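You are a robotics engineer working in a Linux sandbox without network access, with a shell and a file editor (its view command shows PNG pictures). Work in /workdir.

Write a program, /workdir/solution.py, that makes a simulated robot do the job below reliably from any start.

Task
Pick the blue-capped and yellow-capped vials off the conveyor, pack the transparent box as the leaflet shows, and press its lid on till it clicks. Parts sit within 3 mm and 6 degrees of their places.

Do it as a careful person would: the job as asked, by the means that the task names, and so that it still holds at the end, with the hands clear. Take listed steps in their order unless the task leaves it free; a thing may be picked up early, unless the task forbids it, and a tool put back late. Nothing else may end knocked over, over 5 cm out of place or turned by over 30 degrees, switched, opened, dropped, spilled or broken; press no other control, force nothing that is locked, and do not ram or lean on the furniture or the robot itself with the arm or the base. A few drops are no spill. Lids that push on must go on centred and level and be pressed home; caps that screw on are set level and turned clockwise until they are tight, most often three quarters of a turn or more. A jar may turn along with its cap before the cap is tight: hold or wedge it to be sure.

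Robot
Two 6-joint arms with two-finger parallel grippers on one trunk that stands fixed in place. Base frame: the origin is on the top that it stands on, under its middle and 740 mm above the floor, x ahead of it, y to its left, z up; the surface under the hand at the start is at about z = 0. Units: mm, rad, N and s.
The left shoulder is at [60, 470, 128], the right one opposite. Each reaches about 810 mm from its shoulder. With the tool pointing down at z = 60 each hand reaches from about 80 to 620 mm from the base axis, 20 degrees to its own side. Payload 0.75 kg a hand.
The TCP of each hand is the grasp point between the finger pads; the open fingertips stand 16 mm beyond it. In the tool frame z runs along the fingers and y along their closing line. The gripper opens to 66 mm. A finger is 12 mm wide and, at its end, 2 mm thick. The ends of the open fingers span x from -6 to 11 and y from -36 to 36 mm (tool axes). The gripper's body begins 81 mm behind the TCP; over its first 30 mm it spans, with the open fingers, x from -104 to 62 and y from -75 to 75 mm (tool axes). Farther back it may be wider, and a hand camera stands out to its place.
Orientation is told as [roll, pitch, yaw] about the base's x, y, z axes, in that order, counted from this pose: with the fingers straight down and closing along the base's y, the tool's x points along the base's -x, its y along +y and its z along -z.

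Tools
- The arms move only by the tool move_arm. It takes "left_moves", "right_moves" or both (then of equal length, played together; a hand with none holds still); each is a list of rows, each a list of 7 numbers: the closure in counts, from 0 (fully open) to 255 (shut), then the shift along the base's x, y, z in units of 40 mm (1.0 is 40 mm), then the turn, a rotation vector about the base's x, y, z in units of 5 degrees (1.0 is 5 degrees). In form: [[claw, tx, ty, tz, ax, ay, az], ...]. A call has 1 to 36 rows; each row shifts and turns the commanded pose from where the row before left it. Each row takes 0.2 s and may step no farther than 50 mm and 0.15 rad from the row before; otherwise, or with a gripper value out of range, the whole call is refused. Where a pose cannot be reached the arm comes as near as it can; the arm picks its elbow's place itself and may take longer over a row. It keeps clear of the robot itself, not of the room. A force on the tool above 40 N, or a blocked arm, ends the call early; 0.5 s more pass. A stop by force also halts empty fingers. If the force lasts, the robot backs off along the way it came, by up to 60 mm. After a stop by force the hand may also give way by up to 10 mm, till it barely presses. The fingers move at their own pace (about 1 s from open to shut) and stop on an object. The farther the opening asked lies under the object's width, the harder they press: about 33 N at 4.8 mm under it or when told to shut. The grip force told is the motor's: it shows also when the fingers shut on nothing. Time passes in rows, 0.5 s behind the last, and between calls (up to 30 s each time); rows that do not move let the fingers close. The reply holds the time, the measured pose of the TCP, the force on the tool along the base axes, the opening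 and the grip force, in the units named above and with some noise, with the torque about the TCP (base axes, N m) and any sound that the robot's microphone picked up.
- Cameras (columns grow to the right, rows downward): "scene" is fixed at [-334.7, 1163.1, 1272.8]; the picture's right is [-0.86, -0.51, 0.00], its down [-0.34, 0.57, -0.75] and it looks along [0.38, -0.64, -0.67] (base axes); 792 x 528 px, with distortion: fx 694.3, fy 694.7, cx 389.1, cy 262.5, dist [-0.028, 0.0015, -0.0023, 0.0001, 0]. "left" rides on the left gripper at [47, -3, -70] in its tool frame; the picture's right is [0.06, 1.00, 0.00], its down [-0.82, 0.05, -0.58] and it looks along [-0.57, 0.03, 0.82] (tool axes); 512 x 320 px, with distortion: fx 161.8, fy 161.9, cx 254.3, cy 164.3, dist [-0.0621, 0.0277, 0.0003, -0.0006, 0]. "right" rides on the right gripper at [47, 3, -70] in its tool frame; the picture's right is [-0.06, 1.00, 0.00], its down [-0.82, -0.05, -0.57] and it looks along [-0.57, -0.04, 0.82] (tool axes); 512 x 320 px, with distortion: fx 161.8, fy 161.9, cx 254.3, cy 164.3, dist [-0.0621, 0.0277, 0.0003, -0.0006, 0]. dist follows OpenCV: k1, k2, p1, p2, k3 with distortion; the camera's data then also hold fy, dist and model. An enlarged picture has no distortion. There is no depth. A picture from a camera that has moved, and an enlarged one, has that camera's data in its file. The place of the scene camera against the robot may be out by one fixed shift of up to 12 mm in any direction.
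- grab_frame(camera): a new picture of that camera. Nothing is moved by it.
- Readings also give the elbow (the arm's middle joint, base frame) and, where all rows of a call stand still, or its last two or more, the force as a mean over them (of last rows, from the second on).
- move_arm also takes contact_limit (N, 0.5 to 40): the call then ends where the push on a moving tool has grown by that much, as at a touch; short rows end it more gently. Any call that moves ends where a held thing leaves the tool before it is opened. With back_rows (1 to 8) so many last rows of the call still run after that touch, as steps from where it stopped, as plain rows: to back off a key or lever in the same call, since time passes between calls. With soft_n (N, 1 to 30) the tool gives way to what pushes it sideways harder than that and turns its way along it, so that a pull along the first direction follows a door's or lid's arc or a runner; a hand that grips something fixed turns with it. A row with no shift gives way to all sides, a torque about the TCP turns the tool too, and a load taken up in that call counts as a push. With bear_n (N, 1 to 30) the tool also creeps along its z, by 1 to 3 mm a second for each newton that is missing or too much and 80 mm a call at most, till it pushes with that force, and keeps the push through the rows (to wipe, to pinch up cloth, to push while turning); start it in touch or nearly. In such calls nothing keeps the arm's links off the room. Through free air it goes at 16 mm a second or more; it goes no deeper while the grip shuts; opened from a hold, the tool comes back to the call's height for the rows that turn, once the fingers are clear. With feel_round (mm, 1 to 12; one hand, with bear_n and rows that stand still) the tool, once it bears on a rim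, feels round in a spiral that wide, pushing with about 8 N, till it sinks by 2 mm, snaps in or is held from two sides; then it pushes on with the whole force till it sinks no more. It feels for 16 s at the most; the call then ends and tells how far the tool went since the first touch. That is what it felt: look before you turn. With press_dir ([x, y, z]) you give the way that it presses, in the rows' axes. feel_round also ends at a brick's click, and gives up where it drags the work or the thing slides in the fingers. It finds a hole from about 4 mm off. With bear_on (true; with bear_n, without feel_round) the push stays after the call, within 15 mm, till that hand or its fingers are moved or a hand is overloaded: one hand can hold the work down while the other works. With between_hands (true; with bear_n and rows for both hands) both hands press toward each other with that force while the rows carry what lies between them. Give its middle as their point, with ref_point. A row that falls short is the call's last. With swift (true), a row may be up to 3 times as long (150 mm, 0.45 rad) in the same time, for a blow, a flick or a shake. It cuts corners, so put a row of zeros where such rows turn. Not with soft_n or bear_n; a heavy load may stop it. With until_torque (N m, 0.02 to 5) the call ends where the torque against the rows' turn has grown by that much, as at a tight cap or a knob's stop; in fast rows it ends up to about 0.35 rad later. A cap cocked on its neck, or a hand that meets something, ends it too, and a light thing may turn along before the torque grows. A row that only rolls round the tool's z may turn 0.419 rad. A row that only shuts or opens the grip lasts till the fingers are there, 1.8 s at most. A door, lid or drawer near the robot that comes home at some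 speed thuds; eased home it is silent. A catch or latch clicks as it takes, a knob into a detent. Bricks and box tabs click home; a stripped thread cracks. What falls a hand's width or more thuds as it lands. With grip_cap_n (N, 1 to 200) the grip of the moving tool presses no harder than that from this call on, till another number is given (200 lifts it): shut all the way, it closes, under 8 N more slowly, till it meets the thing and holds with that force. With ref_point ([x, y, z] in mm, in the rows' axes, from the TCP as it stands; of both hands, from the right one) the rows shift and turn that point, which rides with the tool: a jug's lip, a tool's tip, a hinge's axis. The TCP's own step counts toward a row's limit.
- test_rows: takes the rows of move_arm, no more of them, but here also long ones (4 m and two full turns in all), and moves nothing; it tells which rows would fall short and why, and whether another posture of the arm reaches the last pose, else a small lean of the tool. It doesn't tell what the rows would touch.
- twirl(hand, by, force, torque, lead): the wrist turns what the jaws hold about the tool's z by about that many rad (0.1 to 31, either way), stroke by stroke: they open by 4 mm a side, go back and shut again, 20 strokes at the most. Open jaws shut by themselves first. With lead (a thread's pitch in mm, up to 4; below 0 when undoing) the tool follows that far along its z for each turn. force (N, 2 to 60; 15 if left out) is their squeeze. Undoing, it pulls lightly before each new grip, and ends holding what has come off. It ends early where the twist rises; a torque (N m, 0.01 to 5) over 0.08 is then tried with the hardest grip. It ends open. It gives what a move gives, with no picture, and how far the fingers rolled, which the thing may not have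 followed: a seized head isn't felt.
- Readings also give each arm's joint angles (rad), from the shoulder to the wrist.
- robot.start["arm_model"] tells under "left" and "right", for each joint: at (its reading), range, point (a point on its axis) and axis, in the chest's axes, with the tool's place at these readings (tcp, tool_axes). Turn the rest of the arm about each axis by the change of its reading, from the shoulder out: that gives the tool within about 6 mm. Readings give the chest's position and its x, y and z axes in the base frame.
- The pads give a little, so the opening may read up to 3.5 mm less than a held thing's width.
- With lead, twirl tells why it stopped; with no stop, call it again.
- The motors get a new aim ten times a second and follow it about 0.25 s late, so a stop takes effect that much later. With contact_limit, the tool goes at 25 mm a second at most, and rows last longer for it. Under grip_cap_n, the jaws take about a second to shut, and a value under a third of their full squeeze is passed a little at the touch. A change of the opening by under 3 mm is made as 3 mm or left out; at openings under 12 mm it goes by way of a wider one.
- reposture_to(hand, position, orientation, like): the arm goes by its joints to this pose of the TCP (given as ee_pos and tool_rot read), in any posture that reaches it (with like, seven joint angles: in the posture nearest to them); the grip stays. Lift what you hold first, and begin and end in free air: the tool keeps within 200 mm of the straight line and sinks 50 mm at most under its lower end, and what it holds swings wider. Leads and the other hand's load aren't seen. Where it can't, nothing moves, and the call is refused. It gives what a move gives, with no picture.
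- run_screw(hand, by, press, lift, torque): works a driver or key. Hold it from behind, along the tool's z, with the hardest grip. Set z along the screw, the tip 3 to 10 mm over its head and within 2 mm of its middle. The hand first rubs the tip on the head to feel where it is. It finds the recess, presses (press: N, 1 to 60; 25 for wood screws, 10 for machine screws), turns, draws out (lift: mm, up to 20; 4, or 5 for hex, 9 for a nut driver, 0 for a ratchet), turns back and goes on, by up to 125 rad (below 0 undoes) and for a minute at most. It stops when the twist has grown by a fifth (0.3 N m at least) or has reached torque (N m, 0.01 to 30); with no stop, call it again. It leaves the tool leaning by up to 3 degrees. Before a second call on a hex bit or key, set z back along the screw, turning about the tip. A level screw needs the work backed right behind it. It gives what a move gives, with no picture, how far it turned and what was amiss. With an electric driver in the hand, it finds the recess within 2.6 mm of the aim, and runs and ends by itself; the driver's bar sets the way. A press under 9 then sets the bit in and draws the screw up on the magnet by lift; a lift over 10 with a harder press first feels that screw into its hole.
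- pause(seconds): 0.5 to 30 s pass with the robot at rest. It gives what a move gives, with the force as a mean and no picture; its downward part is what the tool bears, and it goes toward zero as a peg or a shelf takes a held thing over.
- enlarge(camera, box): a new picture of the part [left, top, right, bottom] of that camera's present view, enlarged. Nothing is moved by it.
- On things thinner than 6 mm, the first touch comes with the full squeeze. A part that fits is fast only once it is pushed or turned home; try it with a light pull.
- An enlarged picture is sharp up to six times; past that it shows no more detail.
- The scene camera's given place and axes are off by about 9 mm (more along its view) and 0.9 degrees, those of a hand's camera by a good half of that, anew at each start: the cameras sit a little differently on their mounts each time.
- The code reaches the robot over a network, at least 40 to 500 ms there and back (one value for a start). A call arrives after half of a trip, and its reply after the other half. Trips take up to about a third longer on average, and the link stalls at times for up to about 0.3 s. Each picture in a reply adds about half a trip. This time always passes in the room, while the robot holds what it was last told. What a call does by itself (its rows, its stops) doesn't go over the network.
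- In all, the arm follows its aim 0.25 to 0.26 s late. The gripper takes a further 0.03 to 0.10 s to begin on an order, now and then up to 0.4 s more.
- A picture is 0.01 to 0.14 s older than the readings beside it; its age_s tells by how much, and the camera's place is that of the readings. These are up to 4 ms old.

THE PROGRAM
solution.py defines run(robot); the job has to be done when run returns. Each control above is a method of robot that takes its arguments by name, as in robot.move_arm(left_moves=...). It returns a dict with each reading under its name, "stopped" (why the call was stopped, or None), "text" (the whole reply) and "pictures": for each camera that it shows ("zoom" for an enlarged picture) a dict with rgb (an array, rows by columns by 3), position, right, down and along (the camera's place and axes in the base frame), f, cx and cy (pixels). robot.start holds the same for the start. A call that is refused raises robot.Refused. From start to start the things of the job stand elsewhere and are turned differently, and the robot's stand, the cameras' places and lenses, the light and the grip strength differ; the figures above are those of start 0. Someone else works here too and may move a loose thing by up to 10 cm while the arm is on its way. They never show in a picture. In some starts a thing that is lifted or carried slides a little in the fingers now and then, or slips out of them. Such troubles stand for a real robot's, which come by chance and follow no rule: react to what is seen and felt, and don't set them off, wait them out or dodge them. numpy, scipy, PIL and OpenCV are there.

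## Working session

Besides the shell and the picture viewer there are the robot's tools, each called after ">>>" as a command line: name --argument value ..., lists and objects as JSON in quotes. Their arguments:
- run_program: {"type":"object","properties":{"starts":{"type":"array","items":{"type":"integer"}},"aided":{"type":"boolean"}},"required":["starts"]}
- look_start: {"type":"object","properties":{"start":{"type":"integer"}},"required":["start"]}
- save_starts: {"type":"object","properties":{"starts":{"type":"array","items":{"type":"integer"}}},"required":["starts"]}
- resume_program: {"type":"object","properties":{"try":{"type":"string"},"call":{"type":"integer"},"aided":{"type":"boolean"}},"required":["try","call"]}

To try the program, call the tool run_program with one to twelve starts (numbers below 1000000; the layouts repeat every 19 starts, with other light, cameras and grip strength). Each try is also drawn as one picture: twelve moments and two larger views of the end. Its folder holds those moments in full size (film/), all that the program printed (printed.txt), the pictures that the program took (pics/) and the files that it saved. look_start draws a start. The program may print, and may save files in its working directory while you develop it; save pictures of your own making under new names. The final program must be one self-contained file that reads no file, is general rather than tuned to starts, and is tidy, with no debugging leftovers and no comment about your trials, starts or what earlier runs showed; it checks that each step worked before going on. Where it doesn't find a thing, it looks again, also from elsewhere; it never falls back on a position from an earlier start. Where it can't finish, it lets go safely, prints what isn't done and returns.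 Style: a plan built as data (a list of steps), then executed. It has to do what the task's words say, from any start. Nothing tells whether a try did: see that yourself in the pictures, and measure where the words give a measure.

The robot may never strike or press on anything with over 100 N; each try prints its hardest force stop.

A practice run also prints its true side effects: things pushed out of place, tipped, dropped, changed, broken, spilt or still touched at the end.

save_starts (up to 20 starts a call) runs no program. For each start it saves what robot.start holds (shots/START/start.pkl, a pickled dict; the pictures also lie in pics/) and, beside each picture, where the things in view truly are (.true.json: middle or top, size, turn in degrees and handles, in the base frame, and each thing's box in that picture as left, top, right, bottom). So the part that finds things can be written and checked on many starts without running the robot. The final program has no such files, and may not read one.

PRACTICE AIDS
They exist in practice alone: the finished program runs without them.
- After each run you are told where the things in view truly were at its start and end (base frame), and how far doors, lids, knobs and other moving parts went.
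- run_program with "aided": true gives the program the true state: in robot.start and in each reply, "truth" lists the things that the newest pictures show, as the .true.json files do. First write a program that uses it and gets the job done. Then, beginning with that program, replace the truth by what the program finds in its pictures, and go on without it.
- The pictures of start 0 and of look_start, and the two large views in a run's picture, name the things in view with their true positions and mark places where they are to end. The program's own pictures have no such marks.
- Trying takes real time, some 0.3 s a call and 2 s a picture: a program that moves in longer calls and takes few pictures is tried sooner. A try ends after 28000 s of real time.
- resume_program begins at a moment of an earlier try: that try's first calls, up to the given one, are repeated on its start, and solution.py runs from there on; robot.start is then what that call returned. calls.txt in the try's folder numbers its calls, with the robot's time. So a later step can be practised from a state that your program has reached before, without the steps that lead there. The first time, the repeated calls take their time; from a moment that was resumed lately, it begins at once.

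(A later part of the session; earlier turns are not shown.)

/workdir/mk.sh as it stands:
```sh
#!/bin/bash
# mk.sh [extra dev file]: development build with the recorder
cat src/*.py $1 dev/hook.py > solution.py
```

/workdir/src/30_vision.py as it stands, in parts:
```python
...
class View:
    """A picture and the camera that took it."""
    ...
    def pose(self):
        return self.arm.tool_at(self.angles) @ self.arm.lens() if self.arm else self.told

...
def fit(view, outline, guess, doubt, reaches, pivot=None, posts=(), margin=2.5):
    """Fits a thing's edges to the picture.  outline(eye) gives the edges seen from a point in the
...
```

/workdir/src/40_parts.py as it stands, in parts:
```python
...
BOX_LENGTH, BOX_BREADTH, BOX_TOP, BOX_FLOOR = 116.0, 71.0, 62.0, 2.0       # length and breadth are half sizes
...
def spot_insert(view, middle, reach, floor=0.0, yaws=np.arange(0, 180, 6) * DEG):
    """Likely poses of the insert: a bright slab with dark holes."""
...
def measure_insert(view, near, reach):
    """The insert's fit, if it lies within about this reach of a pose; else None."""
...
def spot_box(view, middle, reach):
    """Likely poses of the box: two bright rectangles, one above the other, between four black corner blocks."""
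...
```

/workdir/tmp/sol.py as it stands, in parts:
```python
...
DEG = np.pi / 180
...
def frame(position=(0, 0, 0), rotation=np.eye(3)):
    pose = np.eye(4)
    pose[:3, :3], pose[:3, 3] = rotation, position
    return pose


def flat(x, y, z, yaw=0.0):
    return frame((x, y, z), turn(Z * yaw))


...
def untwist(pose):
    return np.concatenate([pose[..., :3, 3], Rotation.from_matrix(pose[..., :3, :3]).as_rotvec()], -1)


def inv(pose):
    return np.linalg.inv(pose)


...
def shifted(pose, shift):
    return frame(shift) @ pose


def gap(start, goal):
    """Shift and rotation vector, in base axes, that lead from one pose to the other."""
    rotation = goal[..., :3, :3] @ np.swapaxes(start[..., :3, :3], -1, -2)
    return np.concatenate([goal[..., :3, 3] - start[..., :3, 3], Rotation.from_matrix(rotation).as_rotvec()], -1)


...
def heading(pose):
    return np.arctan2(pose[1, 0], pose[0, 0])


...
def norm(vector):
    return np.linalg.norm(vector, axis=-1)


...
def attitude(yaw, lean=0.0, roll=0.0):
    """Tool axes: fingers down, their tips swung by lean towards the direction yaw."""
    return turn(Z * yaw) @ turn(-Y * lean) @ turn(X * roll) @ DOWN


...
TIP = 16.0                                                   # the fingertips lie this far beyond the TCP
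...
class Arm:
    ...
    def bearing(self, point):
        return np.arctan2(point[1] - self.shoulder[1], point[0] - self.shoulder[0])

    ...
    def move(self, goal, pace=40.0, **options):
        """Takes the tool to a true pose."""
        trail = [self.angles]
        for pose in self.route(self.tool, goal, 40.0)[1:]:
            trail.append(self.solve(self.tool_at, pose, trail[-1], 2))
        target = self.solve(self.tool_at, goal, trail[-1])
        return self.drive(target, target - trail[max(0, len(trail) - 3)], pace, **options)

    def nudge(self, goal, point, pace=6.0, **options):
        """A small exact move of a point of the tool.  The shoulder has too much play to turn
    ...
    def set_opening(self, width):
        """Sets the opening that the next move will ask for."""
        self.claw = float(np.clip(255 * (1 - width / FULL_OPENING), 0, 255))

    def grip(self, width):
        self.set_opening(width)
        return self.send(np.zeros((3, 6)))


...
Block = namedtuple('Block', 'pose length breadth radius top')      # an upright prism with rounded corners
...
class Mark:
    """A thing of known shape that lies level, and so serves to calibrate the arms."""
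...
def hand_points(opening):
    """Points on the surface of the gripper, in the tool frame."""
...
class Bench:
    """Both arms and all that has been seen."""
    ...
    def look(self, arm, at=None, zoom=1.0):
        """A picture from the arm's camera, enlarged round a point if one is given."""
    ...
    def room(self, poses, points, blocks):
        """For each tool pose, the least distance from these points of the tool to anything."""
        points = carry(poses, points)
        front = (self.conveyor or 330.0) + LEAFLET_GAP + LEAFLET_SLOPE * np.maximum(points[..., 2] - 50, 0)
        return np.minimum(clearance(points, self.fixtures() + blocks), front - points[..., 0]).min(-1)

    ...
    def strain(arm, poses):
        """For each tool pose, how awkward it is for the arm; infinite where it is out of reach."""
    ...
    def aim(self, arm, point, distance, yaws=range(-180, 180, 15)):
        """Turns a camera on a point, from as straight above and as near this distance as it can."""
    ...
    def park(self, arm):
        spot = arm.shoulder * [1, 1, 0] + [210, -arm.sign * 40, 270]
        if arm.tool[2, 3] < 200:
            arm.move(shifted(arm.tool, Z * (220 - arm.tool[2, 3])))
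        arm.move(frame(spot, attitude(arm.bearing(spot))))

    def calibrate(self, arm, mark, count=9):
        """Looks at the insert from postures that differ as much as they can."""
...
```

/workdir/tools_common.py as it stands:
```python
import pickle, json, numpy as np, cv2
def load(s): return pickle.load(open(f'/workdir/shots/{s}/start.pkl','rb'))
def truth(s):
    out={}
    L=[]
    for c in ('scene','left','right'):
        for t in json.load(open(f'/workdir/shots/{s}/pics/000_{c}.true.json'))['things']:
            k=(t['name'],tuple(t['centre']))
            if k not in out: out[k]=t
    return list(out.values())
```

```bash
cd /workdir && cat src/50_bench.py dev/stage1.py dev/hook.py devlib.py
```

```text
# ---------------------------------------------------------------- the bench: what is where, and the calibration

Block = namedtuple('Block', 'pose length breadth radius top')      # an upright prism with rounded corners
Sighting = namedtuple('Sighting', 'arm angles levers mark seen weight')
SIGHT_NOISE = np.diag(np.repeat([0.15, 0.06 * DEG], 3) ** 2)
LONGEST_REACH = 565.0                                              # shoulder to wrist
LEAFLET_GAP, LEAFLET_SLOPE = 122.0, 0.49                           # the leaflet's stand, behind the conveyor


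@dataclass(eq=False)
class Mark:
    """A thing of known shape that lies level, and so serves to calibrate the arms."""
    outline: object
    pose: np.ndarray


def hand_points(opening):
    """Points on the surface of the gripper, in the tool frame."""
    z = np.array([16, 10, 4, -2, -9, -17, -26, -36, -48, -62.0])
    low, high, thick = finger_span(z)
    fingers = [np.stack([x, side * (opening / 2 + y), z], -1)
               for x in (low, (low + high) / 2, high) for y in (0 * z, thick) for side in (-1, 1)]
    body = [patch(83, 75, 25) * [1.05, 1, 1] + [-17, 0, z] for z in (-81, -130)]
    return np.vstack([*fingers, *body, patch(12, 24, 24) + [50, 0, -62]])


def clearance(points, blocks):
    least = np.full(points.shape[:-1], np.inf)
    for pose, length, breadth, radius, top in blocks:
        beyond = np.abs(carry(inv(pose), points)[..., :2]) - (length, breadth)
        side = norm(np.maximum(beyond, 0)) + np.minimum(beyond.max(-1), 0) - radius
        over = points[..., 2] - top
        least = np.minimum(least, np.where((side > 0) & (over > 0), np.hypot(side, over), np.maximum(side, over)))
    return least


class Bench:
    """Both arms and all that has been seen."""

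    def __init__(self, robot):
        self.robot = robot
        self.left, self.right = self.arms = Arm(robot, 'left'), Arm(robot, 'right')
        self.sightings = []
        self.conveyor = None                    # x of its middle line

    def look(self, arm, at=None, zoom=1.0):
        """A picture from the arm's camera, enlarged round a point if one is given."""
        if at is None:
            return View(self.robot.grab_frame(camera=arm.side)['pictures'][arm.side], arm)
        wide = View(self.robot.start['pictures'][arm.side])
        size = np.array(wide.rgb.shape[1::-1])
        middle = wide.pixels(carry(inv(arm.tool @ arm.lens()), at))
        corner = np.round(np.clip(middle - size / zoom / 2, 0, size - size / zoom))
        box = [int(value) for value in (*corner, *(corner + size / zoom))]
        return View(self.robot.enlarge(camera=arm.side, box=box)['pictures']['zoom'], arm)

    def overview(self):
        return View(self.robot.grab_frame(camera='scene')['pictures']['scene'])

    def learn(self, view, mark, found):
        """Adds a fit of a mark to the calibration."""
        weight = np.linalg.cholesky(np.linalg.inv(found.covariance + SIGHT_NOISE)).T
        self.sightings.append(Sighting(view.arm, view.angles, view.arm.levers(view.angles), mark,
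                                       inv(view.pose) @ found.pose, weight))
        self.adjust()

    def adjust(self):
        """Finds the arms' errors and the marks' places that best explain all sightings."""
        marks = list(dict.fromkeys(sighting.mark for sighting in self.sightings))
        count, groups = len(SPREAD), []
        for index, arm in enumerate(self.arms):
            own = [(s.angles, s.levers, marks.index(s.mark), inv(s.seen), s.weight) for s in self.sightings if s.arm is arm]
            if own:
                groups.append((arm, slice(index * count, (index + 1) * count), *map(np.array, zip(*own))))

        def places(unknowns):
            return np.array([flat(x, y, mark.pose[2, 3], yaw / 100) for mark, (x, y, yaw) in zip(marks, unknowns[2 * count:].reshape(-1, 3))])

        def misses(unknowns):
            result, poses = [unknowns[:2 * count] / 2], places(unknowns)
            for arm, part, angles, levers, which, unseen, weight in groups:
                errors = unknowns[part] * SPREAD
                miss = untwist(inv(arm.tool_at(angles, errors, levers) @ arm.lens(errors)) @ poses[which] @ unseen)
                result.append(np.einsum('nij,nj->ni', weight, miss).ravel() / 2)
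            return np.concatenate(result)

        start = np.concatenate([arm.errors / SPREAD for arm in self.arms]
                               + [[*mark.pose[:2, 3], heading(mark.pose) * 100] for mark in marks])
        best = start + least_squares(lambda change: misses(start + change), 0 * start, method='lm', max_nfev=8 * len(start)).x
        for arm, part, *_ in groups:
            arm.errors = best[part] * SPREAD
        for mark, pose in zip(marks, places(best)):
            mark.pose = pose

    def fixtures(self):
        blocks = [Block(np.eye(4), 2000, 2000, 0, 0), Block(np.eye(4), 0, 0, 55, 900)]
        for arm in self.arms:
            blocks += [Block(frame(arm.shoulder), 0, 0, 120, 22), Block(frame(arm.shoulder), 0, 0, 65, 190)]
        if self.conveyor is not None:
            blocks.append(Block(flat(self.conveyor, 0, 0), 36, 800, 0, 66))
        return blocks

    def room(self, poses, points, blocks):
        """For each tool pose, the least distance from these points of the tool to anything."""
        points = carry(poses, points)
        front = (self.conveyor or 330.0) + LEAFLET_GAP + LEAFLET_SLOPE * np.maximum(points[..., 2] - 50, 0)
        return np.minimum(clearance(points, self.fixtures() + blocks), front - points[..., 0]).min(-1)

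    @staticmethod
    def strain(arm, poses):
        """For each tool pose, how awkward it is for the arm; infinite where it is out of reach."""
        wrist = carry(poses, WRIST[None])[..., 0, :] - arm.shoulder
        bearing = np.arctan2(wrist[..., 1], wrist[..., 0])
        twisted = np.abs(wrap(np.arctan2(-poses[..., 0, 1], poses[..., 1, 1]) - bearing))
        stretch = np.minimum(norm(wrist), 600)
        slope = np.arctan2(wrist[..., 2], norm(wrist[..., :2])) - np.arccos(stretch / 606)
        forearm = spokes(bearing) * np.cos(slope)[..., None] + Z * np.sin(slope)[..., None]
        bend = np.arccos(np.sum(forearm * poses[..., :3, 2], -1))
        reached = ((stretch < LONGEST_REACH + 15) & (norm(wrist[..., :2]) > 130) & (twisted < 140 * DEG)
                   & (bend > 12 * DEG) & (bend < 118 * DEG) & (np.abs(bearing) < 125 * DEG))
        return np.where(reached, (twisted / (90 * DEG)) ** 2 + (np.maximum(stretch - LONGEST_REACH + 35, 0) / 25) ** 2, np.inf)

    def outlooks(self, arm, point, distances, yaws, leans, rolls=(0,)):
        """The safe tool poses that have a point in clear view, and their strain; angles in degrees."""
        poses = []
        for yaw in yaws:
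            for lean in leans:
                for roll in rolls:
                    axes = attitude(yaw * DEG, lean * DEG, roll * DEG)
                    poses += [frame(point - axes @ (arm.lens()[:3, 3] + distance * CLEAR_VIEW), axes) for distance in distances]
        poses = np.array(poses)
        strain = self.strain(arm, poses)
        keep = np.isfinite(strain) & (self.room(poses, hand_points(FULL_OPENING)[::3], [Block(np.eye(4), 2000, 2000, 0, 100)]) > 25)
        return poses[keep], strain[keep]

    def aim(self, arm, point, distance, yaws=range(-180, 180, 15)):
        """Turns a camera on a point, from as straight above and as near this distance as it can."""
        for farther in (1, 1.25, 1.6, 2):
            poses, strain = self.outlooks(arm, point, [distance * farther], yaws, range(-10, 61, 10))
            if len(poses):
                arm.set_opening(FULL_OPENING)
                arm.move(poses[np.argmin(strain + (np.arccos(-poses[:, 2, 2]) / (25 * DEG)) ** 2)])
                return True
        return False

    def park(self, arm):
        spot = arm.shoulder * [1, 1, 0] + [210, -arm.sign * 40, 270]
        if arm.tool[2, 3] < 200:
            arm.move(shifted(arm.tool, Z * (220 - arm.tool[2, 3])))
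        arm.move(frame(spot, attitude(arm.bearing(spot))))

    def calibrate(self, arm, mark, count=9):
        """Looks at the insert from postures that differ as much as they can."""
        middle = mark.pose[:3, 3] + Z * INSERT_TOP
        poses, _ = self.outlooks(arm, middle, (220, 280, 380), range(-180, 180, 30), (-15, 0, 15, 30, 40), (-20, 0, 20))
        wrists = carry(poses, WRIST[None])[:, 0] - arm.shoulder
        twisted = wrap(np.arctan2(-poses[:, 0, 1], poses[:, 1, 1]) - np.arctan2(wrists[:, 1], wrists[:, 0]))
        traits = np.c_[wrists / 120, poses[:, :2, 2] / 0.4, twisted / 0.8]
        chosen = [int(np.argmin(norm(traits - traits.mean(0))))]
        while len(chosen) < min(count, len(poses)):
            chosen.append(int(np.argmax(norm(traits[:, None] - traits[chosen]).min(1))))
        seen = 0
        for index in [chosen[0]] + sorted(chosen[1:], key=lambda index: twisted[index]):
            arm.move(poses[index])
            distance = norm(carry(arm.tool, arm.lens()[:3, 3]) - middle)
            view = self.look(arm, middle, distance / 190) if distance > 260 else self.look(arm)
            found = measure_insert(view, mark.pose, 40)
            if found is None:
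                return False
            self.learn(view, mark, found)
            seen += 1
        arm.calibrated = seen >= 5
        return arm.calibrated


def run(robot):
    np.set_printoptions(precision=2, suppress=True, linewidth=200)
    b = Bench(robot); a = b.left
    b.park(b.right); b.park(a)
    guesses = [p[:3, 3] for p in spot_insert(View(robot.start['pictures']['scene']), (180, 350), 300)[:1]] + [(200, 250, 0), (200, 480, 0), (60, 250, 0)]
    for g in guesses:
        g = np.array([g[0], g[1], 0.])
        b.aim(a, g, 330); v = b.look(a); f = measure_insert(v, frame(g), 200)
        if f: break
    m = Mark(insert_outline, flat(*f.pose[:2, 3], 0, heading(f.pose)))
    print(b.calibrate(a, m), m.pose[:2, 3], heading(m.pose) / DEG)
    print(a.errors[:6] / DEG, a.errors[6:9], a.errors[9:12] / DEG, a.errors[12:] * 300 / DEG)
    for p, d in (((230, 60, 30), 330), ((230, -100, 30), 330), ((380, 350, 90), 280), ((380, 100, 90), 280)):
        b.aim(a, np.array(p, float), d, yaws=range(-45, 1, 15)); b.look(a)
    b.park(a)

# ================= development only =================
import pickle as _pk, time as _time, traceback as _tb
_real_run = run
class _Rec:
    def __init__(s, robot): s._r = robot; s.log = []; s.start = robot.start; s.Refused = robot.Refused
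    def __getattr__(s, name):
        f = getattr(s._r, name)
        def call(**k):
            r = f(**k); s.log.append((name, k, _pack(r))); return r
        return call
def _pack(r):
    r = dict(r)
    if r.get('pictures'): r['pictures'] = {c: {**p, 'rgb': cv2.imencode('.png', np.asarray(p['rgb']))[1]} for c, p in r['pictures'].items()}
    return r
def run(robot):
    rec = _Rec(robot); t = _time.time(); c = _time.process_time()
    try: _real_run(rec)
    except Exception: _tb.print_exc(); print(_tb.format_exc())
    finally:
        _pk.dump((_pack(robot.start), rec.log), open('rec.pkl', 'wb'))
        print('real %.0f s, cpu %.0f s, calls %d, pictures %d' % (_time.time() - t, _time.process_time() - c, len(rec.log), sum(n in ('grab_frame', 'enlarge') for n, _, _ in rec.log)))
import pickle, glob, json, sys, time, numpy as np, cv2, types
from tools_common import load, truth
from view import sheet
np.set_printoptions(linewidth=220,suppress=True,precision=2)
src=''.join(open(f).read() for f in sorted(glob.glob('/workdir/src/*.py')))
open('/workdir/tmp/sol.py','w').write(src); sys.path.insert(0,'/workdir/tmp')
import sol
from sol import *
class Fake:
    def __init__(s,start): s.start=start
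def draw(view,items,s=2,crop=None):
    im=cv2.resize(view.rgb.astype(np.uint8),None,fx=s,fy=s,interpolation=cv2.INTER_CUBIC)
    for (pose,outline),c in zip(items,[(255,0,0),(0,255,0),(255,0,255),(255,255,0),(0,255,255)]*5):
        T=inv(view.pose)@pose; o=outline(inv(T)[:3,3]) if callable(outline) else outline
        P=carry(T,o.points if hasattr(o,'points') else o)
        for (x,y),v in zip(view.pixels(P),view.shows(P)):
            if abs(x)<5000 and abs(y)<5000: cv2.circle(im,(int(((x+.5)*s-.5)*16),int(((y+.5)*s-.5)*16)),16,c if v else (90,90,255),-1,cv2.LINE_AA,4)
    return im
def unpack(r):
    r=dict(r)
    if r.get('pictures'): r['pictures']={c:{**p,'rgb':cv2.imdecode(p['rgb'],1)} for c,p in r['pictures'].items()}
    return r
class End(BaseException): pass
class Replay:
    class Refused(Exception): pass
    def __init__(s,run,stop=None):
        d=glob.glob(f'/workdir/runs/{run}*')[0] if not run.startswith('/') else run
        if '_' in run and not run.startswith('/'): d=f'/workdir/runs/{run}'
        st,s.log=pickle.load(open(d+'/rec.pkl','rb')); s.start=unpack(st); s.i=0; s.stop=stop
    def __getattr__(s,name):
        if name.startswith('__'): raise AttributeError(name)
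        def call(**k):
            if s.i>=len(s.log) or s.i==s.stop: raise End()
            n,_,r=s.log[s.i]
            if n!=name: print('replay diverged at',s.i,n,name); raise End()
            s.i+=1; return unpack(r)
        return call
```

View /workdir/start0/pics/000_scene.png

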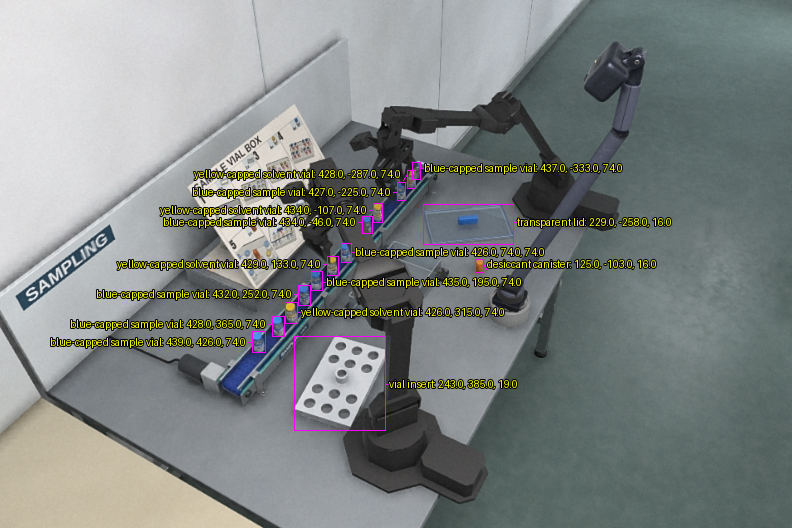

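```bash
cd /workdir && cat tools_common.py view.py shape.py t2.py; ls shots | head -40; ls runs; ls shots/0 shots/0/pics; cat shots/0/pics/*scene.true.json | head -c 3500
```

```text
import pickle, json, numpy as np, cv2
def load(s): return pickle.load(open(f'/workdir/shots/{s}/start.pkl','rb'))
def truth(s):
    out={}
    L=[]
    for c in ('scene','left','right'):
        for t in json.load(open(f'/workdir/shots/{s}/pics/000_{c}.true.json'))['things']:
            k=(t['name'],tuple(t['centre']))
            if k not in out: out[k]=t
    return list(out.values())
import pickle,sys,numpy as np,cv2
def sheet(ims,cols=3,out='tmp/v.png',labels=None):
    h=max(i.shape[0] for i in ims); w=max(i.shape[1] for i in ims)
    rows=(len(ims)+cols-1)//cols
    S=np.zeros((rows*h,cols*w,3),np.uint8)
    for k,i in enumerate(ims):
        y,x=k//cols*h,k%cols*w
        S[y:y+i.shape[0],x:x+i.shape[1]]=i if i.ndim==3 else i[:,:,None]
        if labels: cv2.putText(S,str(labels[k]),(x+3,y+14),0,0.45,(255,255,0),1)
    cv2.imwrite(out,S[:,:,::-1])
if __name__=='__main__':
    L=pickle.load(open(sys.argv[1]+'/log.pkl','rb'))
    idx=eval(sys.argv[2]) if len(sys.argv)>2 else range(len(L))
    sheet([L[i]['pic']['rgb'] for i in idx],int(sys.argv[3]) if len(sys.argv)>3 else 3,labels=[f"{i} {L[i]['tag']}" for i in idx])
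from devlib import *
def shapefit(items,setp,p0,sig,rounds=5,camsig=(0.3,0.08),reaches=(4,3,2,2,2),free=(1,1,0,0,0,1),margin=2.5):
    """items: list of (view, pose id); poses dict; returns params"""
    views,ids,poses,outline=items; keys=list(poses); p=np.array(p0,float); n=len(p); free=np.array(free,float)
    x=np.r_[p,np.zeros(6*len(keys)),np.zeros(6*len(views))]; cams=[v.pose for v in views]
    def T(x,i):
        k=keys.index(ids[i]); return twist(x[n+6*len(keys)+6*i:][:6]*np.repeat([camsig[0],camsig[1]*DEG],3))@inv(cams[i])@poses[ids[i]]@twist(x[n+6*k:][:6]*free*np.repeat([1,DEG],3))
    for reach in reaches:
        setp(x[:n]); obs=[]
        for i,v in enumerate(views):
            t=T(x,i); eye=inv(t)[:3,3]; o=outline(eye); u,a,f=trace(v,t,o,reach); f&=v.shows(carry(t,o.points),margin); obs.append((eye,u,a,f))
        def res(x):
            setp(x[:n]); R=[]
            for i,(v,(eye,u,a,f)) in enumerate(zip(views,obs)):
                o=outline(eye)
                if len(o.points)!=len(u): R.append(np.zeros(f.sum())); continue
                R.append(((v.pixels(carry(T(x,i),o.points))-u)*a).sum(1)[f]/0.5)
            return np.r_[np.concatenate(R),(x[:n]-p0)/sig,x[n:n+6*len(keys)]*.02,x[n+6*len(keys):]*1.0]
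        r=least_squares(res,x,loss='cauchy',max_nfev=12,diff_step=None,x_scale=1.0); x=r.x
    setp(x[:n]); print('shape',x[:n],'median res px',np.median(abs(r.fun))*0.5,'poses',x[n:n+6*len(keys)].reshape(-1,6)*free)
    return x[:n],[cams[i]@T(x,i) for i in range(len(views))]
from devlib import *
def stage1(run):
    rob=Replay(run); views=[]; keep={}
    ol=Bench.look
    def look(s,*a,**k):
        keep['b']=s; v=ol(s,*a,**k); views.append(v); return v
    Bench.look=look
    ns=dict(vars(sol)); ns['print']=lambda *a:None; exec(open('dev/stage1.py').read(),ns)
    try: ns['run'](rob)
    except End: pass
    Bench.look=ol
    return keep['b'],views
if __name__=='__main__':
    D={}
    for r in ('013_start18','014_start2','014_start6','014_start11','014_start15'):
        b,v=stage1(r); b.robot=None
        for a in b.arms: a.robot=None
        D[int(r.split('start')[1])]=(b,v)
        R=np.array([untwist(inv(s.arm.tool_at(s.angles)@s.arm.lens())@s.mark.pose@inv(s.seen)) for s in b.sightings])
        print(r,len(R),np.sqrt((R**2).mean(0))/np.repeat([1,DEG],3))
    pickle.dump(D,open('tmp/st1.pkl','wb'))
    sheet([v.rgb.astype(np.uint8) for s in (2,6,11,15) for v in D[s][1][-4:-1]],3)
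0
1
10
11
12
13
14
15
16
17
18
2
3
4
5
6
7
8
9
002_start1
003_start18
004_start18
005_start18
006_start0
006_start18
007_start18
008_start18
009_start18
010_start18
011_start0
011_start11
012_start0
013_start18
014_start11
014_start15
014_start2
014_start6
shots/0:
pics
start.pkl

shots/0/pics:
000_left.json
000_left.png
000_left.true.json
000_right.json
000_right.png
000_right.true.json
000_scene.json
000_scene.png
000_scene.true.json
{"time_s": 0.0, "things": [{"name": "vial insert", "centre": [243.0, 385.0, 19.0], "size": [223.0, 133.0, 38.0], "yaw": 99.0, "tilt": 0, "foot_top_z": [0.0, 38.0], "box": [294, 336, 385, 430]}, {"name": "blue-capped sample vial", "centre": [439.0, 426.0, 74.0], "size": [24.0, 24.0, 48.0], "yaw": -99.0, "tilt": 0, "foot_top_z": [50.0, 98.0], "box": [252, 331, 265, 352]}, {"name": "blue-capped sample vial", "centre": [428.0, 365.0, 74.0], "size": [24.0, 24.0, 48.0], "yaw": -101.0, "tilt": 0, "foot_top_z": [50.0, 98.0], "box": [272, 316, 284, 336]}, {"name": "yellow-capped solvent vial", "centre": [426.0, 315.0, 74.0], "size": [24.0, 24.0, 48.0], "yaw": -135.0, "tilt": 0, "foot_top_z": [50.0, 98.0], "box": [285, 302, 297, 323]}, {"name": "blue-capped sample vial", "centre": [432.0, 252.0, 74.0], "size": [24.0, 24.0, 48.0], "yaw": -117.0, "tilt": 0, "foot_top_z": [50.0, 98.0], "box": [298, 285, 310, 305]}, {"name": "blue-capped sample vial", "centre": [435.0, 195.0, 74.0], "size": [24.0, 24.0, 48.0], "yaw": -50.0, "tilt": 0, "foot_top_z": [50.0, 98.0], "box": [311, 271, 322, 290]}, {"name": "yellow-capped solvent vial", "centre": [429.0, 133.0, 74.0], "size": [24.0, 24.0, 48.0], "yaw": -91.0, "tilt": 0, "foot_top_z": [50.0, 98.0], "box": [327, 256, 338, 275]}, {"name": "blue-capped sample vial", "centre": [426.0, 74.0, 74.0], "size": [24.0, 24.0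, 48.0], "yaw": -84.0, "tilt": 0, "foot_top_z": [50.0, 98.0], "box": [341, 243, 351, 262]}, {"name": "blue-capped sample vial", "centre": [434.0, -46.0, 74.0], "size": [24.0, 24.0, 48.0], "yaw": -117.0, "tilt": 0, "foot_top_z": [50.0, 98.0], "box": [362, 216, 372, 233]}, {"name": "yellow-capped solvent vial", "centre": [434.0, -107.0, 74.0], "size": [24.0, 24.0, 48.0], "yaw": -138.0, "tilt": 0, "foot_top_z": [50.0, 98.0], "box": [373, 203, 382, 222]}, {"name": "blue-capped sample vial", "centre": [437.0, -333.0, 74.0], "size": [24.0, 24.0, 48.0], "yaw": 63.0, "tilt": 0, "foot_top_z": [50.0, 98.0], "box": [412, 162, 420, 179]}, {"name": "blue-capped sample vial", "centre": [427.0, -225.0, 74.0], "size": [24.0, 24.0, 48.0], "yaw": -108.0, "tilt": 0, "foot_top_z": [50.0, 98.0], "box": [397, 182, 405, 200]}, {"name": "yellow-capped solvent vial", "centre": [428.0, -287.0, 74.0], "size": [24.0, 24.0, 48.0], "yaw": -125.0, "tilt": 0, "foot_top_z": [50.0, 98.0], "box": [407, 170, 415, 188]}, {"name": "desiccant canister", "centre": [125.0, -103.0, 16.0], "size": [19.0, 19.0, 32.0], "yaw": 106.0, "tilt": 0, "foot_top_z": [0.0, 32.0], "box": [475, 259, 483, 272]}, {"name": "transparent lid", "centre": [229.0, -258.0, 16.0], "size": [232.0, 142.0, 31.0], "yaw": -143.0, "tilt": 0, "foot_top_z": [0.0, 31.0], "box": [423, 204, 513, 244]}, {"name": "red-capped sample vial", "centre": [434.0, 16.0, 74.0], "size": [24.0, 24.0, 48.0], "yaw": -134.0, "tilt": 0, "foot_top_z": [50.0, 98.0]}]}
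```

```bash
cd /workdir && cat > t7.py <<'E'
from tools_common import *
for s in range(19):
    T=truth(s); d={}
    for t in T: d.setdefault(t['name'].split()[0][:4] if 'vial' in t['name'] and 'capped' in t['name'] else t['name'],[]).append(t)
    red=d['red-'][0]['centre'] if 'red-' in d else [np.nan]*3
    f=lambda n:' '.join('(%d,%d,%d)'%(*t['centre'][:2],t['yaw']) for t in d.get(n,[]))
    print(s,'box(%.0f,%.0f)'%(red[0]-159,red[1]+59),'ins',f('vial insert'),'lid',f('transparent lid'),'des',f('desiccant canister'),'B',sorted(int(t['centre'][1]) for t in d['blue']),'Y',sorted(int(t['centre'][1]) for t in d['yell']))
E
python3 t7.py; ls start0 start0/pics; ls runs/014_start2 runs/014_start2/pics | head -30; cat runs/014_start2/calls.txt | head -8
```

```text
0 box(275,75) ins (243,385,99) lid (229,-258,-143) des (125,-103,106) B [-333, -225, -46, 74, 195, 252, 365, 426] Y [-287, -107, 133, 315]
1 box(275,25) ins (260,364,36) lid (279,-317,-162) des (504,17,-151) B [-275, -225, -96, 25, 145, 202, 370, 443] Y [-337, -157, 83, 265]
2 box(275,-125) ins (168,186,114) lid (254,-430,-28) des (485,-415,-62) B [-474, -375, -246, -135, -5, 65, 176, 290] Y [-517, -307, -84, 116]
3 box(275,-25) ins (214,239,165) lid (260,-489,63) des (543,-113,-82) B [-371, -325, -146, -17, 95, 152, 276, 346] Y [-443, -227, 33, 215]
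4 box(275,-25) ins (198,255,95) lid (257,-308,10) des (149,15,-5) B [-325, -268, -129, -26, 95, 152, 276, 355] Y [-387, -207, 33, 202]
5 box(275,-25) ins (161,272,-50) lid (258,-425,-97) des (115,-60,31) B [-342, -266, -146, -26, 95, 152, 276, 333] Y [-387, -207, 33, 379]
6 box(175,-25) ins (68,266,-31) lid (104,-279,-3) des (432,-135,109) B [-325, -266, -154, -26, 95, 160, 346, 408] Y [-387, -207, 33, 215]
7 box(175,-25) ins (161,274,-144) lid (205,-272,9) des (414,-354,123) B [-325, -266, -146, -31, 95, 152, 291, 366] Y [-387, -207, 33, 215]
8 box(225,25) ins (159,291,29) lid (106,-274,-25) des (115,-69,-60) B [-275, -203, -96, 24, 145, 352, 407, 456] Y [-395, -141, 83, 266]
9 box(275,75) ins (182,309,-15) lid (166,-270,-55) des (139,92,-102) B [-225, -166, -96, 74, 252, 374, 423, 470] Y [-304, 133, 178, 316]
10 box(175,-25) ins (130,285,149) lid (92,-272,-166) des (264,-179,-143) B [-456, -254, -146, -15, 95, 152, 323, 374] Y [-387, -207, 33, 215]
11 box(275,25) ins (195,297,10) lid (143,-256,-48) des (379,32,-115) B [-395, -222, -96, 14, 145, 222, 324, 406] Y [-337, -157, 83, 265]
12 box(275,75) ins (274,366,-179) lid (206,-254,-166) des (522,-36,13) B [-225, -152, -46, 90, 205, 266, 397, 511] Y [-363, -287, 133, 315]
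13 box(275,75) ins (249,356,177) lid (120,-290,-152) des (512,13,154) B [-225, -166, -46, 74, 175, 252, 376, 487] Y [-287, -107, 133, 315]
14 box(225,25) ins (41,278,-17) lid (147,-254,-93) des (425,-215,78) B [-275, -224, -96, 43, 145, 202, 398, 455] Y [-389, -157, 100, 280]
15 box(275,125) ins (221,542,80) lid (136,-196,-131) des (93,148,2) B [-175, -114, 22, 118, 235, 302, 411, 536] Y [-290, -57, 183, 366]
16 box(275,75) ins (292,389,84) lid (171,-246,149) des (271,-94,-74) B [-347, -235, -46, 74, 195, 269, 376, 463] Y [-287, -107, 133, 315]
17 box(275,125) ins (243,459,-124) lid (156,-262,-69) des (62,138,-164) B [-175, -129, 1, 113, 257, 302, 418, 492] Y [-242, -57, 183, 365]
18 box(275,-25) ins (127,235,-65) lid (267,-340,151) des (297,-186,4) B [-325, -278, -146, -26, 82, 152, 265, 325] Y [-387, -207, 33, 383]
start0:
pics

start0/pics:
000_left.json
000_left.png
000_right.json
000_right.png
000_scene.json
000_scene.png
runs/014_start2:
calls.txt
film
film.png
pics
printed.txt
rec.pkl
solution.py

runs/014_start2/pics:
000_left.json
000_left.png
000_right.json
000_right.png
000_scene.json
000_scene.png
005_left.json
005_left.png
008_left.json
008_left.png
010_zoom.json
010_zoom.png
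013_zoom.json
013_zoom.png
016_zoom.json
016_zoom.png
018_zoom.json
018_zoom.png
021_zoom.json
021_zoom.png
1 2.3 s move_arm
2 5.8 s move_arm
3 9.6 s move_arm
4 9.9 s grab_frame
5 12.3 s move_arm
6 12.5 s grab_frame
7 16.8 s move_arm
8 17.0 s enlarge
```

```bash
cd /workdir && cat > dev/stage2.py <<'E'


def box_walls(pose):
    return [Block(pose @ frame(out * side * (far - 1.5)), *size, 0, BOX_TOP) for side in (-1, 1)
            for out, far, size in ((X, BOX_LENGTH, (1.5, BOX_BREADTH)), (Y, BOX_BREADTH, (BOX_LENGTH, 1.5)))]

def measure_box(view, near, reach):
    scale = view.focal[0] / norm(view.pose[:3, 3] - near[:3, 3])
    fits = [fit(view, box_outline, guess, (8, 2), [6 * scale, 3, 2, 2], pivot=guess) for _, guess in spot_box(view, near[:2, 3], reach)]
    return max(fits, key=lambda f: f.count)

def grasp(arm, height, yaw, lean):
    axes = attitude(yaw, lean)
    return frame(Z * (height + TIP * np.cos(lean) + 9.5 * np.sin(lean)), axes) @ frame(-np.r_[arm.pad, 0] - [0, 0, 0]) @ frame((8 * np.tan(lean) * 0, 0, 0))

def show(tag, pose):
    print(tag, pose[:3, 3], untwist(pose)[3:] / DEG)

def run(robot):
    np.set_printoptions(precision=2, suppress=True, linewidth=200)
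    b = Bench(robot); a = b.left
    b.park(b.right); b.park(a)
    guesses = [p[:3, 3] for p in spot_insert(View(robot.start['pictures']['scene']), (180, 350), 300)[:1]] + [(200, 250, 0), (200, 480, 0), (60, 250, 0)]
    for g in guesses:
        g = np.array([g[0], g[1], 0.])
        b.aim(a, g, 330); v = b.look(a); f = measure_insert(v, frame(g), 200)
        if f: break
    m = Mark(insert_outline, flat(*f.pose[:2, 3], 0, heading(f.pose)))
    print(b.calibrate(a, m), m.pose[:2, 3], heading(m.pose) / DEG)
    p = np.array([235., 0, 30]); b.aim(a, p, 400); f = measure_box(b.look(a), frame(p), 180); show('box', f.pose); print(f.share, f.count)
    box = flat(*f.pose[:2, 3], 0, heading(f.pose)); mid = box[:3, 3] + Z * 30
    base = round(a.bearing(mid) / DEG)
    for yaws, d in (([base - 70, base - 50], 260), ([base], 330), ([base + 70, base + 50], 260), ([base], 230)):
        b.aim(a, mid, d, yaws); v = b.look(a); f = fit(v, box_outline, box, (8, 2), [6, 3, 2, 2], pivot=box); show('box', f.pose); print(f.share, f.count)
    box = flat(*f.pose[:2, 3], 0, heading(f.pose))
    # plan
    opts = []
    for flip in (0, np.pi):
        for yaw in np.arange(0, 360, 10) * DEG:
            for lean in np.array([0, 10, 20, 25, 30]) * DEG:
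                G = grasp(a, 22, yaw, lean); place = box @ flat(0, 0, BOX_FLOOR, flip)
                poses = np.array([m.pose @ G, shifted(m.pose @ G, Z * 120), place @ G, shifted(place @ G, Z * 110)])
                cost = b.strain(a, poses).sum() + (lean / (15 * DEG)) ** 2
                if np.isfinite(cost) and b.room(poses, hand_points(44), box_walls(box)).min() > 3: opts.append((cost, flip, yaw, lean))
    cost, flip, yaw, lean = min(opts); print('plan', cost, flip, yaw / DEG, lean / DEG)
    G = grasp(a, 22, yaw, lean); place = box @ flat(0, 0, BOX_FLOOR, flip)
    a.move(shifted(place @ G, Z * 110)); a.move(shifted(place @ G, Z * 68), 15)
    v = b.look(a); f = fit(v, box_outline, box, (3, 1), [6, 3, 2, 2], pivot=box); show('box rehearsal', f.pose); print(f.share, f.count)
    a.move(shifted(place @ G, Z * 130))
    a.move(shifted(m.pose @ G, Z * 130)); a.move(shifted(m.pose @ G, Z * 45), 20)
    v = b.look(a); f = fit(v, insert_outline, m.pose, (5, 2), [8, 4, 2, 2], pivot=m.pose); show('insert', f.pose); print(f.share, f.count)
    ins = flat(*f.pose[:3, 3], heading(f.pose))
    a.set_opening(50); print(a.move(ins @ G, 10)); print('miss', gap(a.tool, ins @ G)[:3], a.force)
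    v = b.look(a); f = fit(v, insert_outline, ins, (5, 2), [8, 4, 2, 2], pivot=ins); show('insert', f.pose); print(f.share, f.count)
    print(a.grip(0), a.width, a.force)
    v = b.look(a); f = fit(v, insert_outline, ins, (5, 2), [8, 4, 2, 2], pivot=ins); show('insert gripped', f.pose); print(f.share, f.count)
    H = inv(a.tool) @ f.pose; show('in hand', H)
    def held(tag):
        nonlocal H
        v = b.look(a); g = a.tool @ H; f = fit(v, insert_outline, g, (3, 3), [8, 4, 2, 2], pivot=g); H = inv(a.tool) @ f.pose
        print(tag, 'in hand', G[:3, :3] @ H[:3, 3] + G[:3, 3], untwist(G @ H)[3:] / DEG, 'vs place', gap(place, f.pose) / np.repeat([1, DEG], 3), round(f.share, 2), f.count, 'F', a.force)
    print(a.move(shifted(a.tool, Z * 120), 20)); held('lifted')
    via = shifted(place, Z * 120); via[:2, 3] = max(260, place[0, 3]), max(place[1, 3] + 100, 220)
    print(a.move(via @ inv(H), 25)); print(a.move(shifted(place, Z * 115) @ inv(H), 25)); held('over')
    for z, fine in ((80, 0), (70, 1), (66, 1), (54, 1), (30, 1), (8, 1), (-2, 1)):
        goal = shifted(place, Z * z) @ inv(H)
        s = a.nudge(goal, H[:3, 3], 4) if fine else a.move(goal, 10)
        held('z %d %s' % (z, s))
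        if (a.tool @ H)[2, 3] > z + 2 + 6: break
    else:
        a.grip(46); a.move(shifted(a.tool, Z * 120), 15)
        b.aim(a, mid, 230); v = b.look(a); f = fit(v, insert_outline, place, (5, 2), [8, 4, 2, 2], pivot=place); show('insert in box', f.pose); print(f.share, f.count)
E
./mk.sh dev/stage2.py
```

```text
(no output)
```

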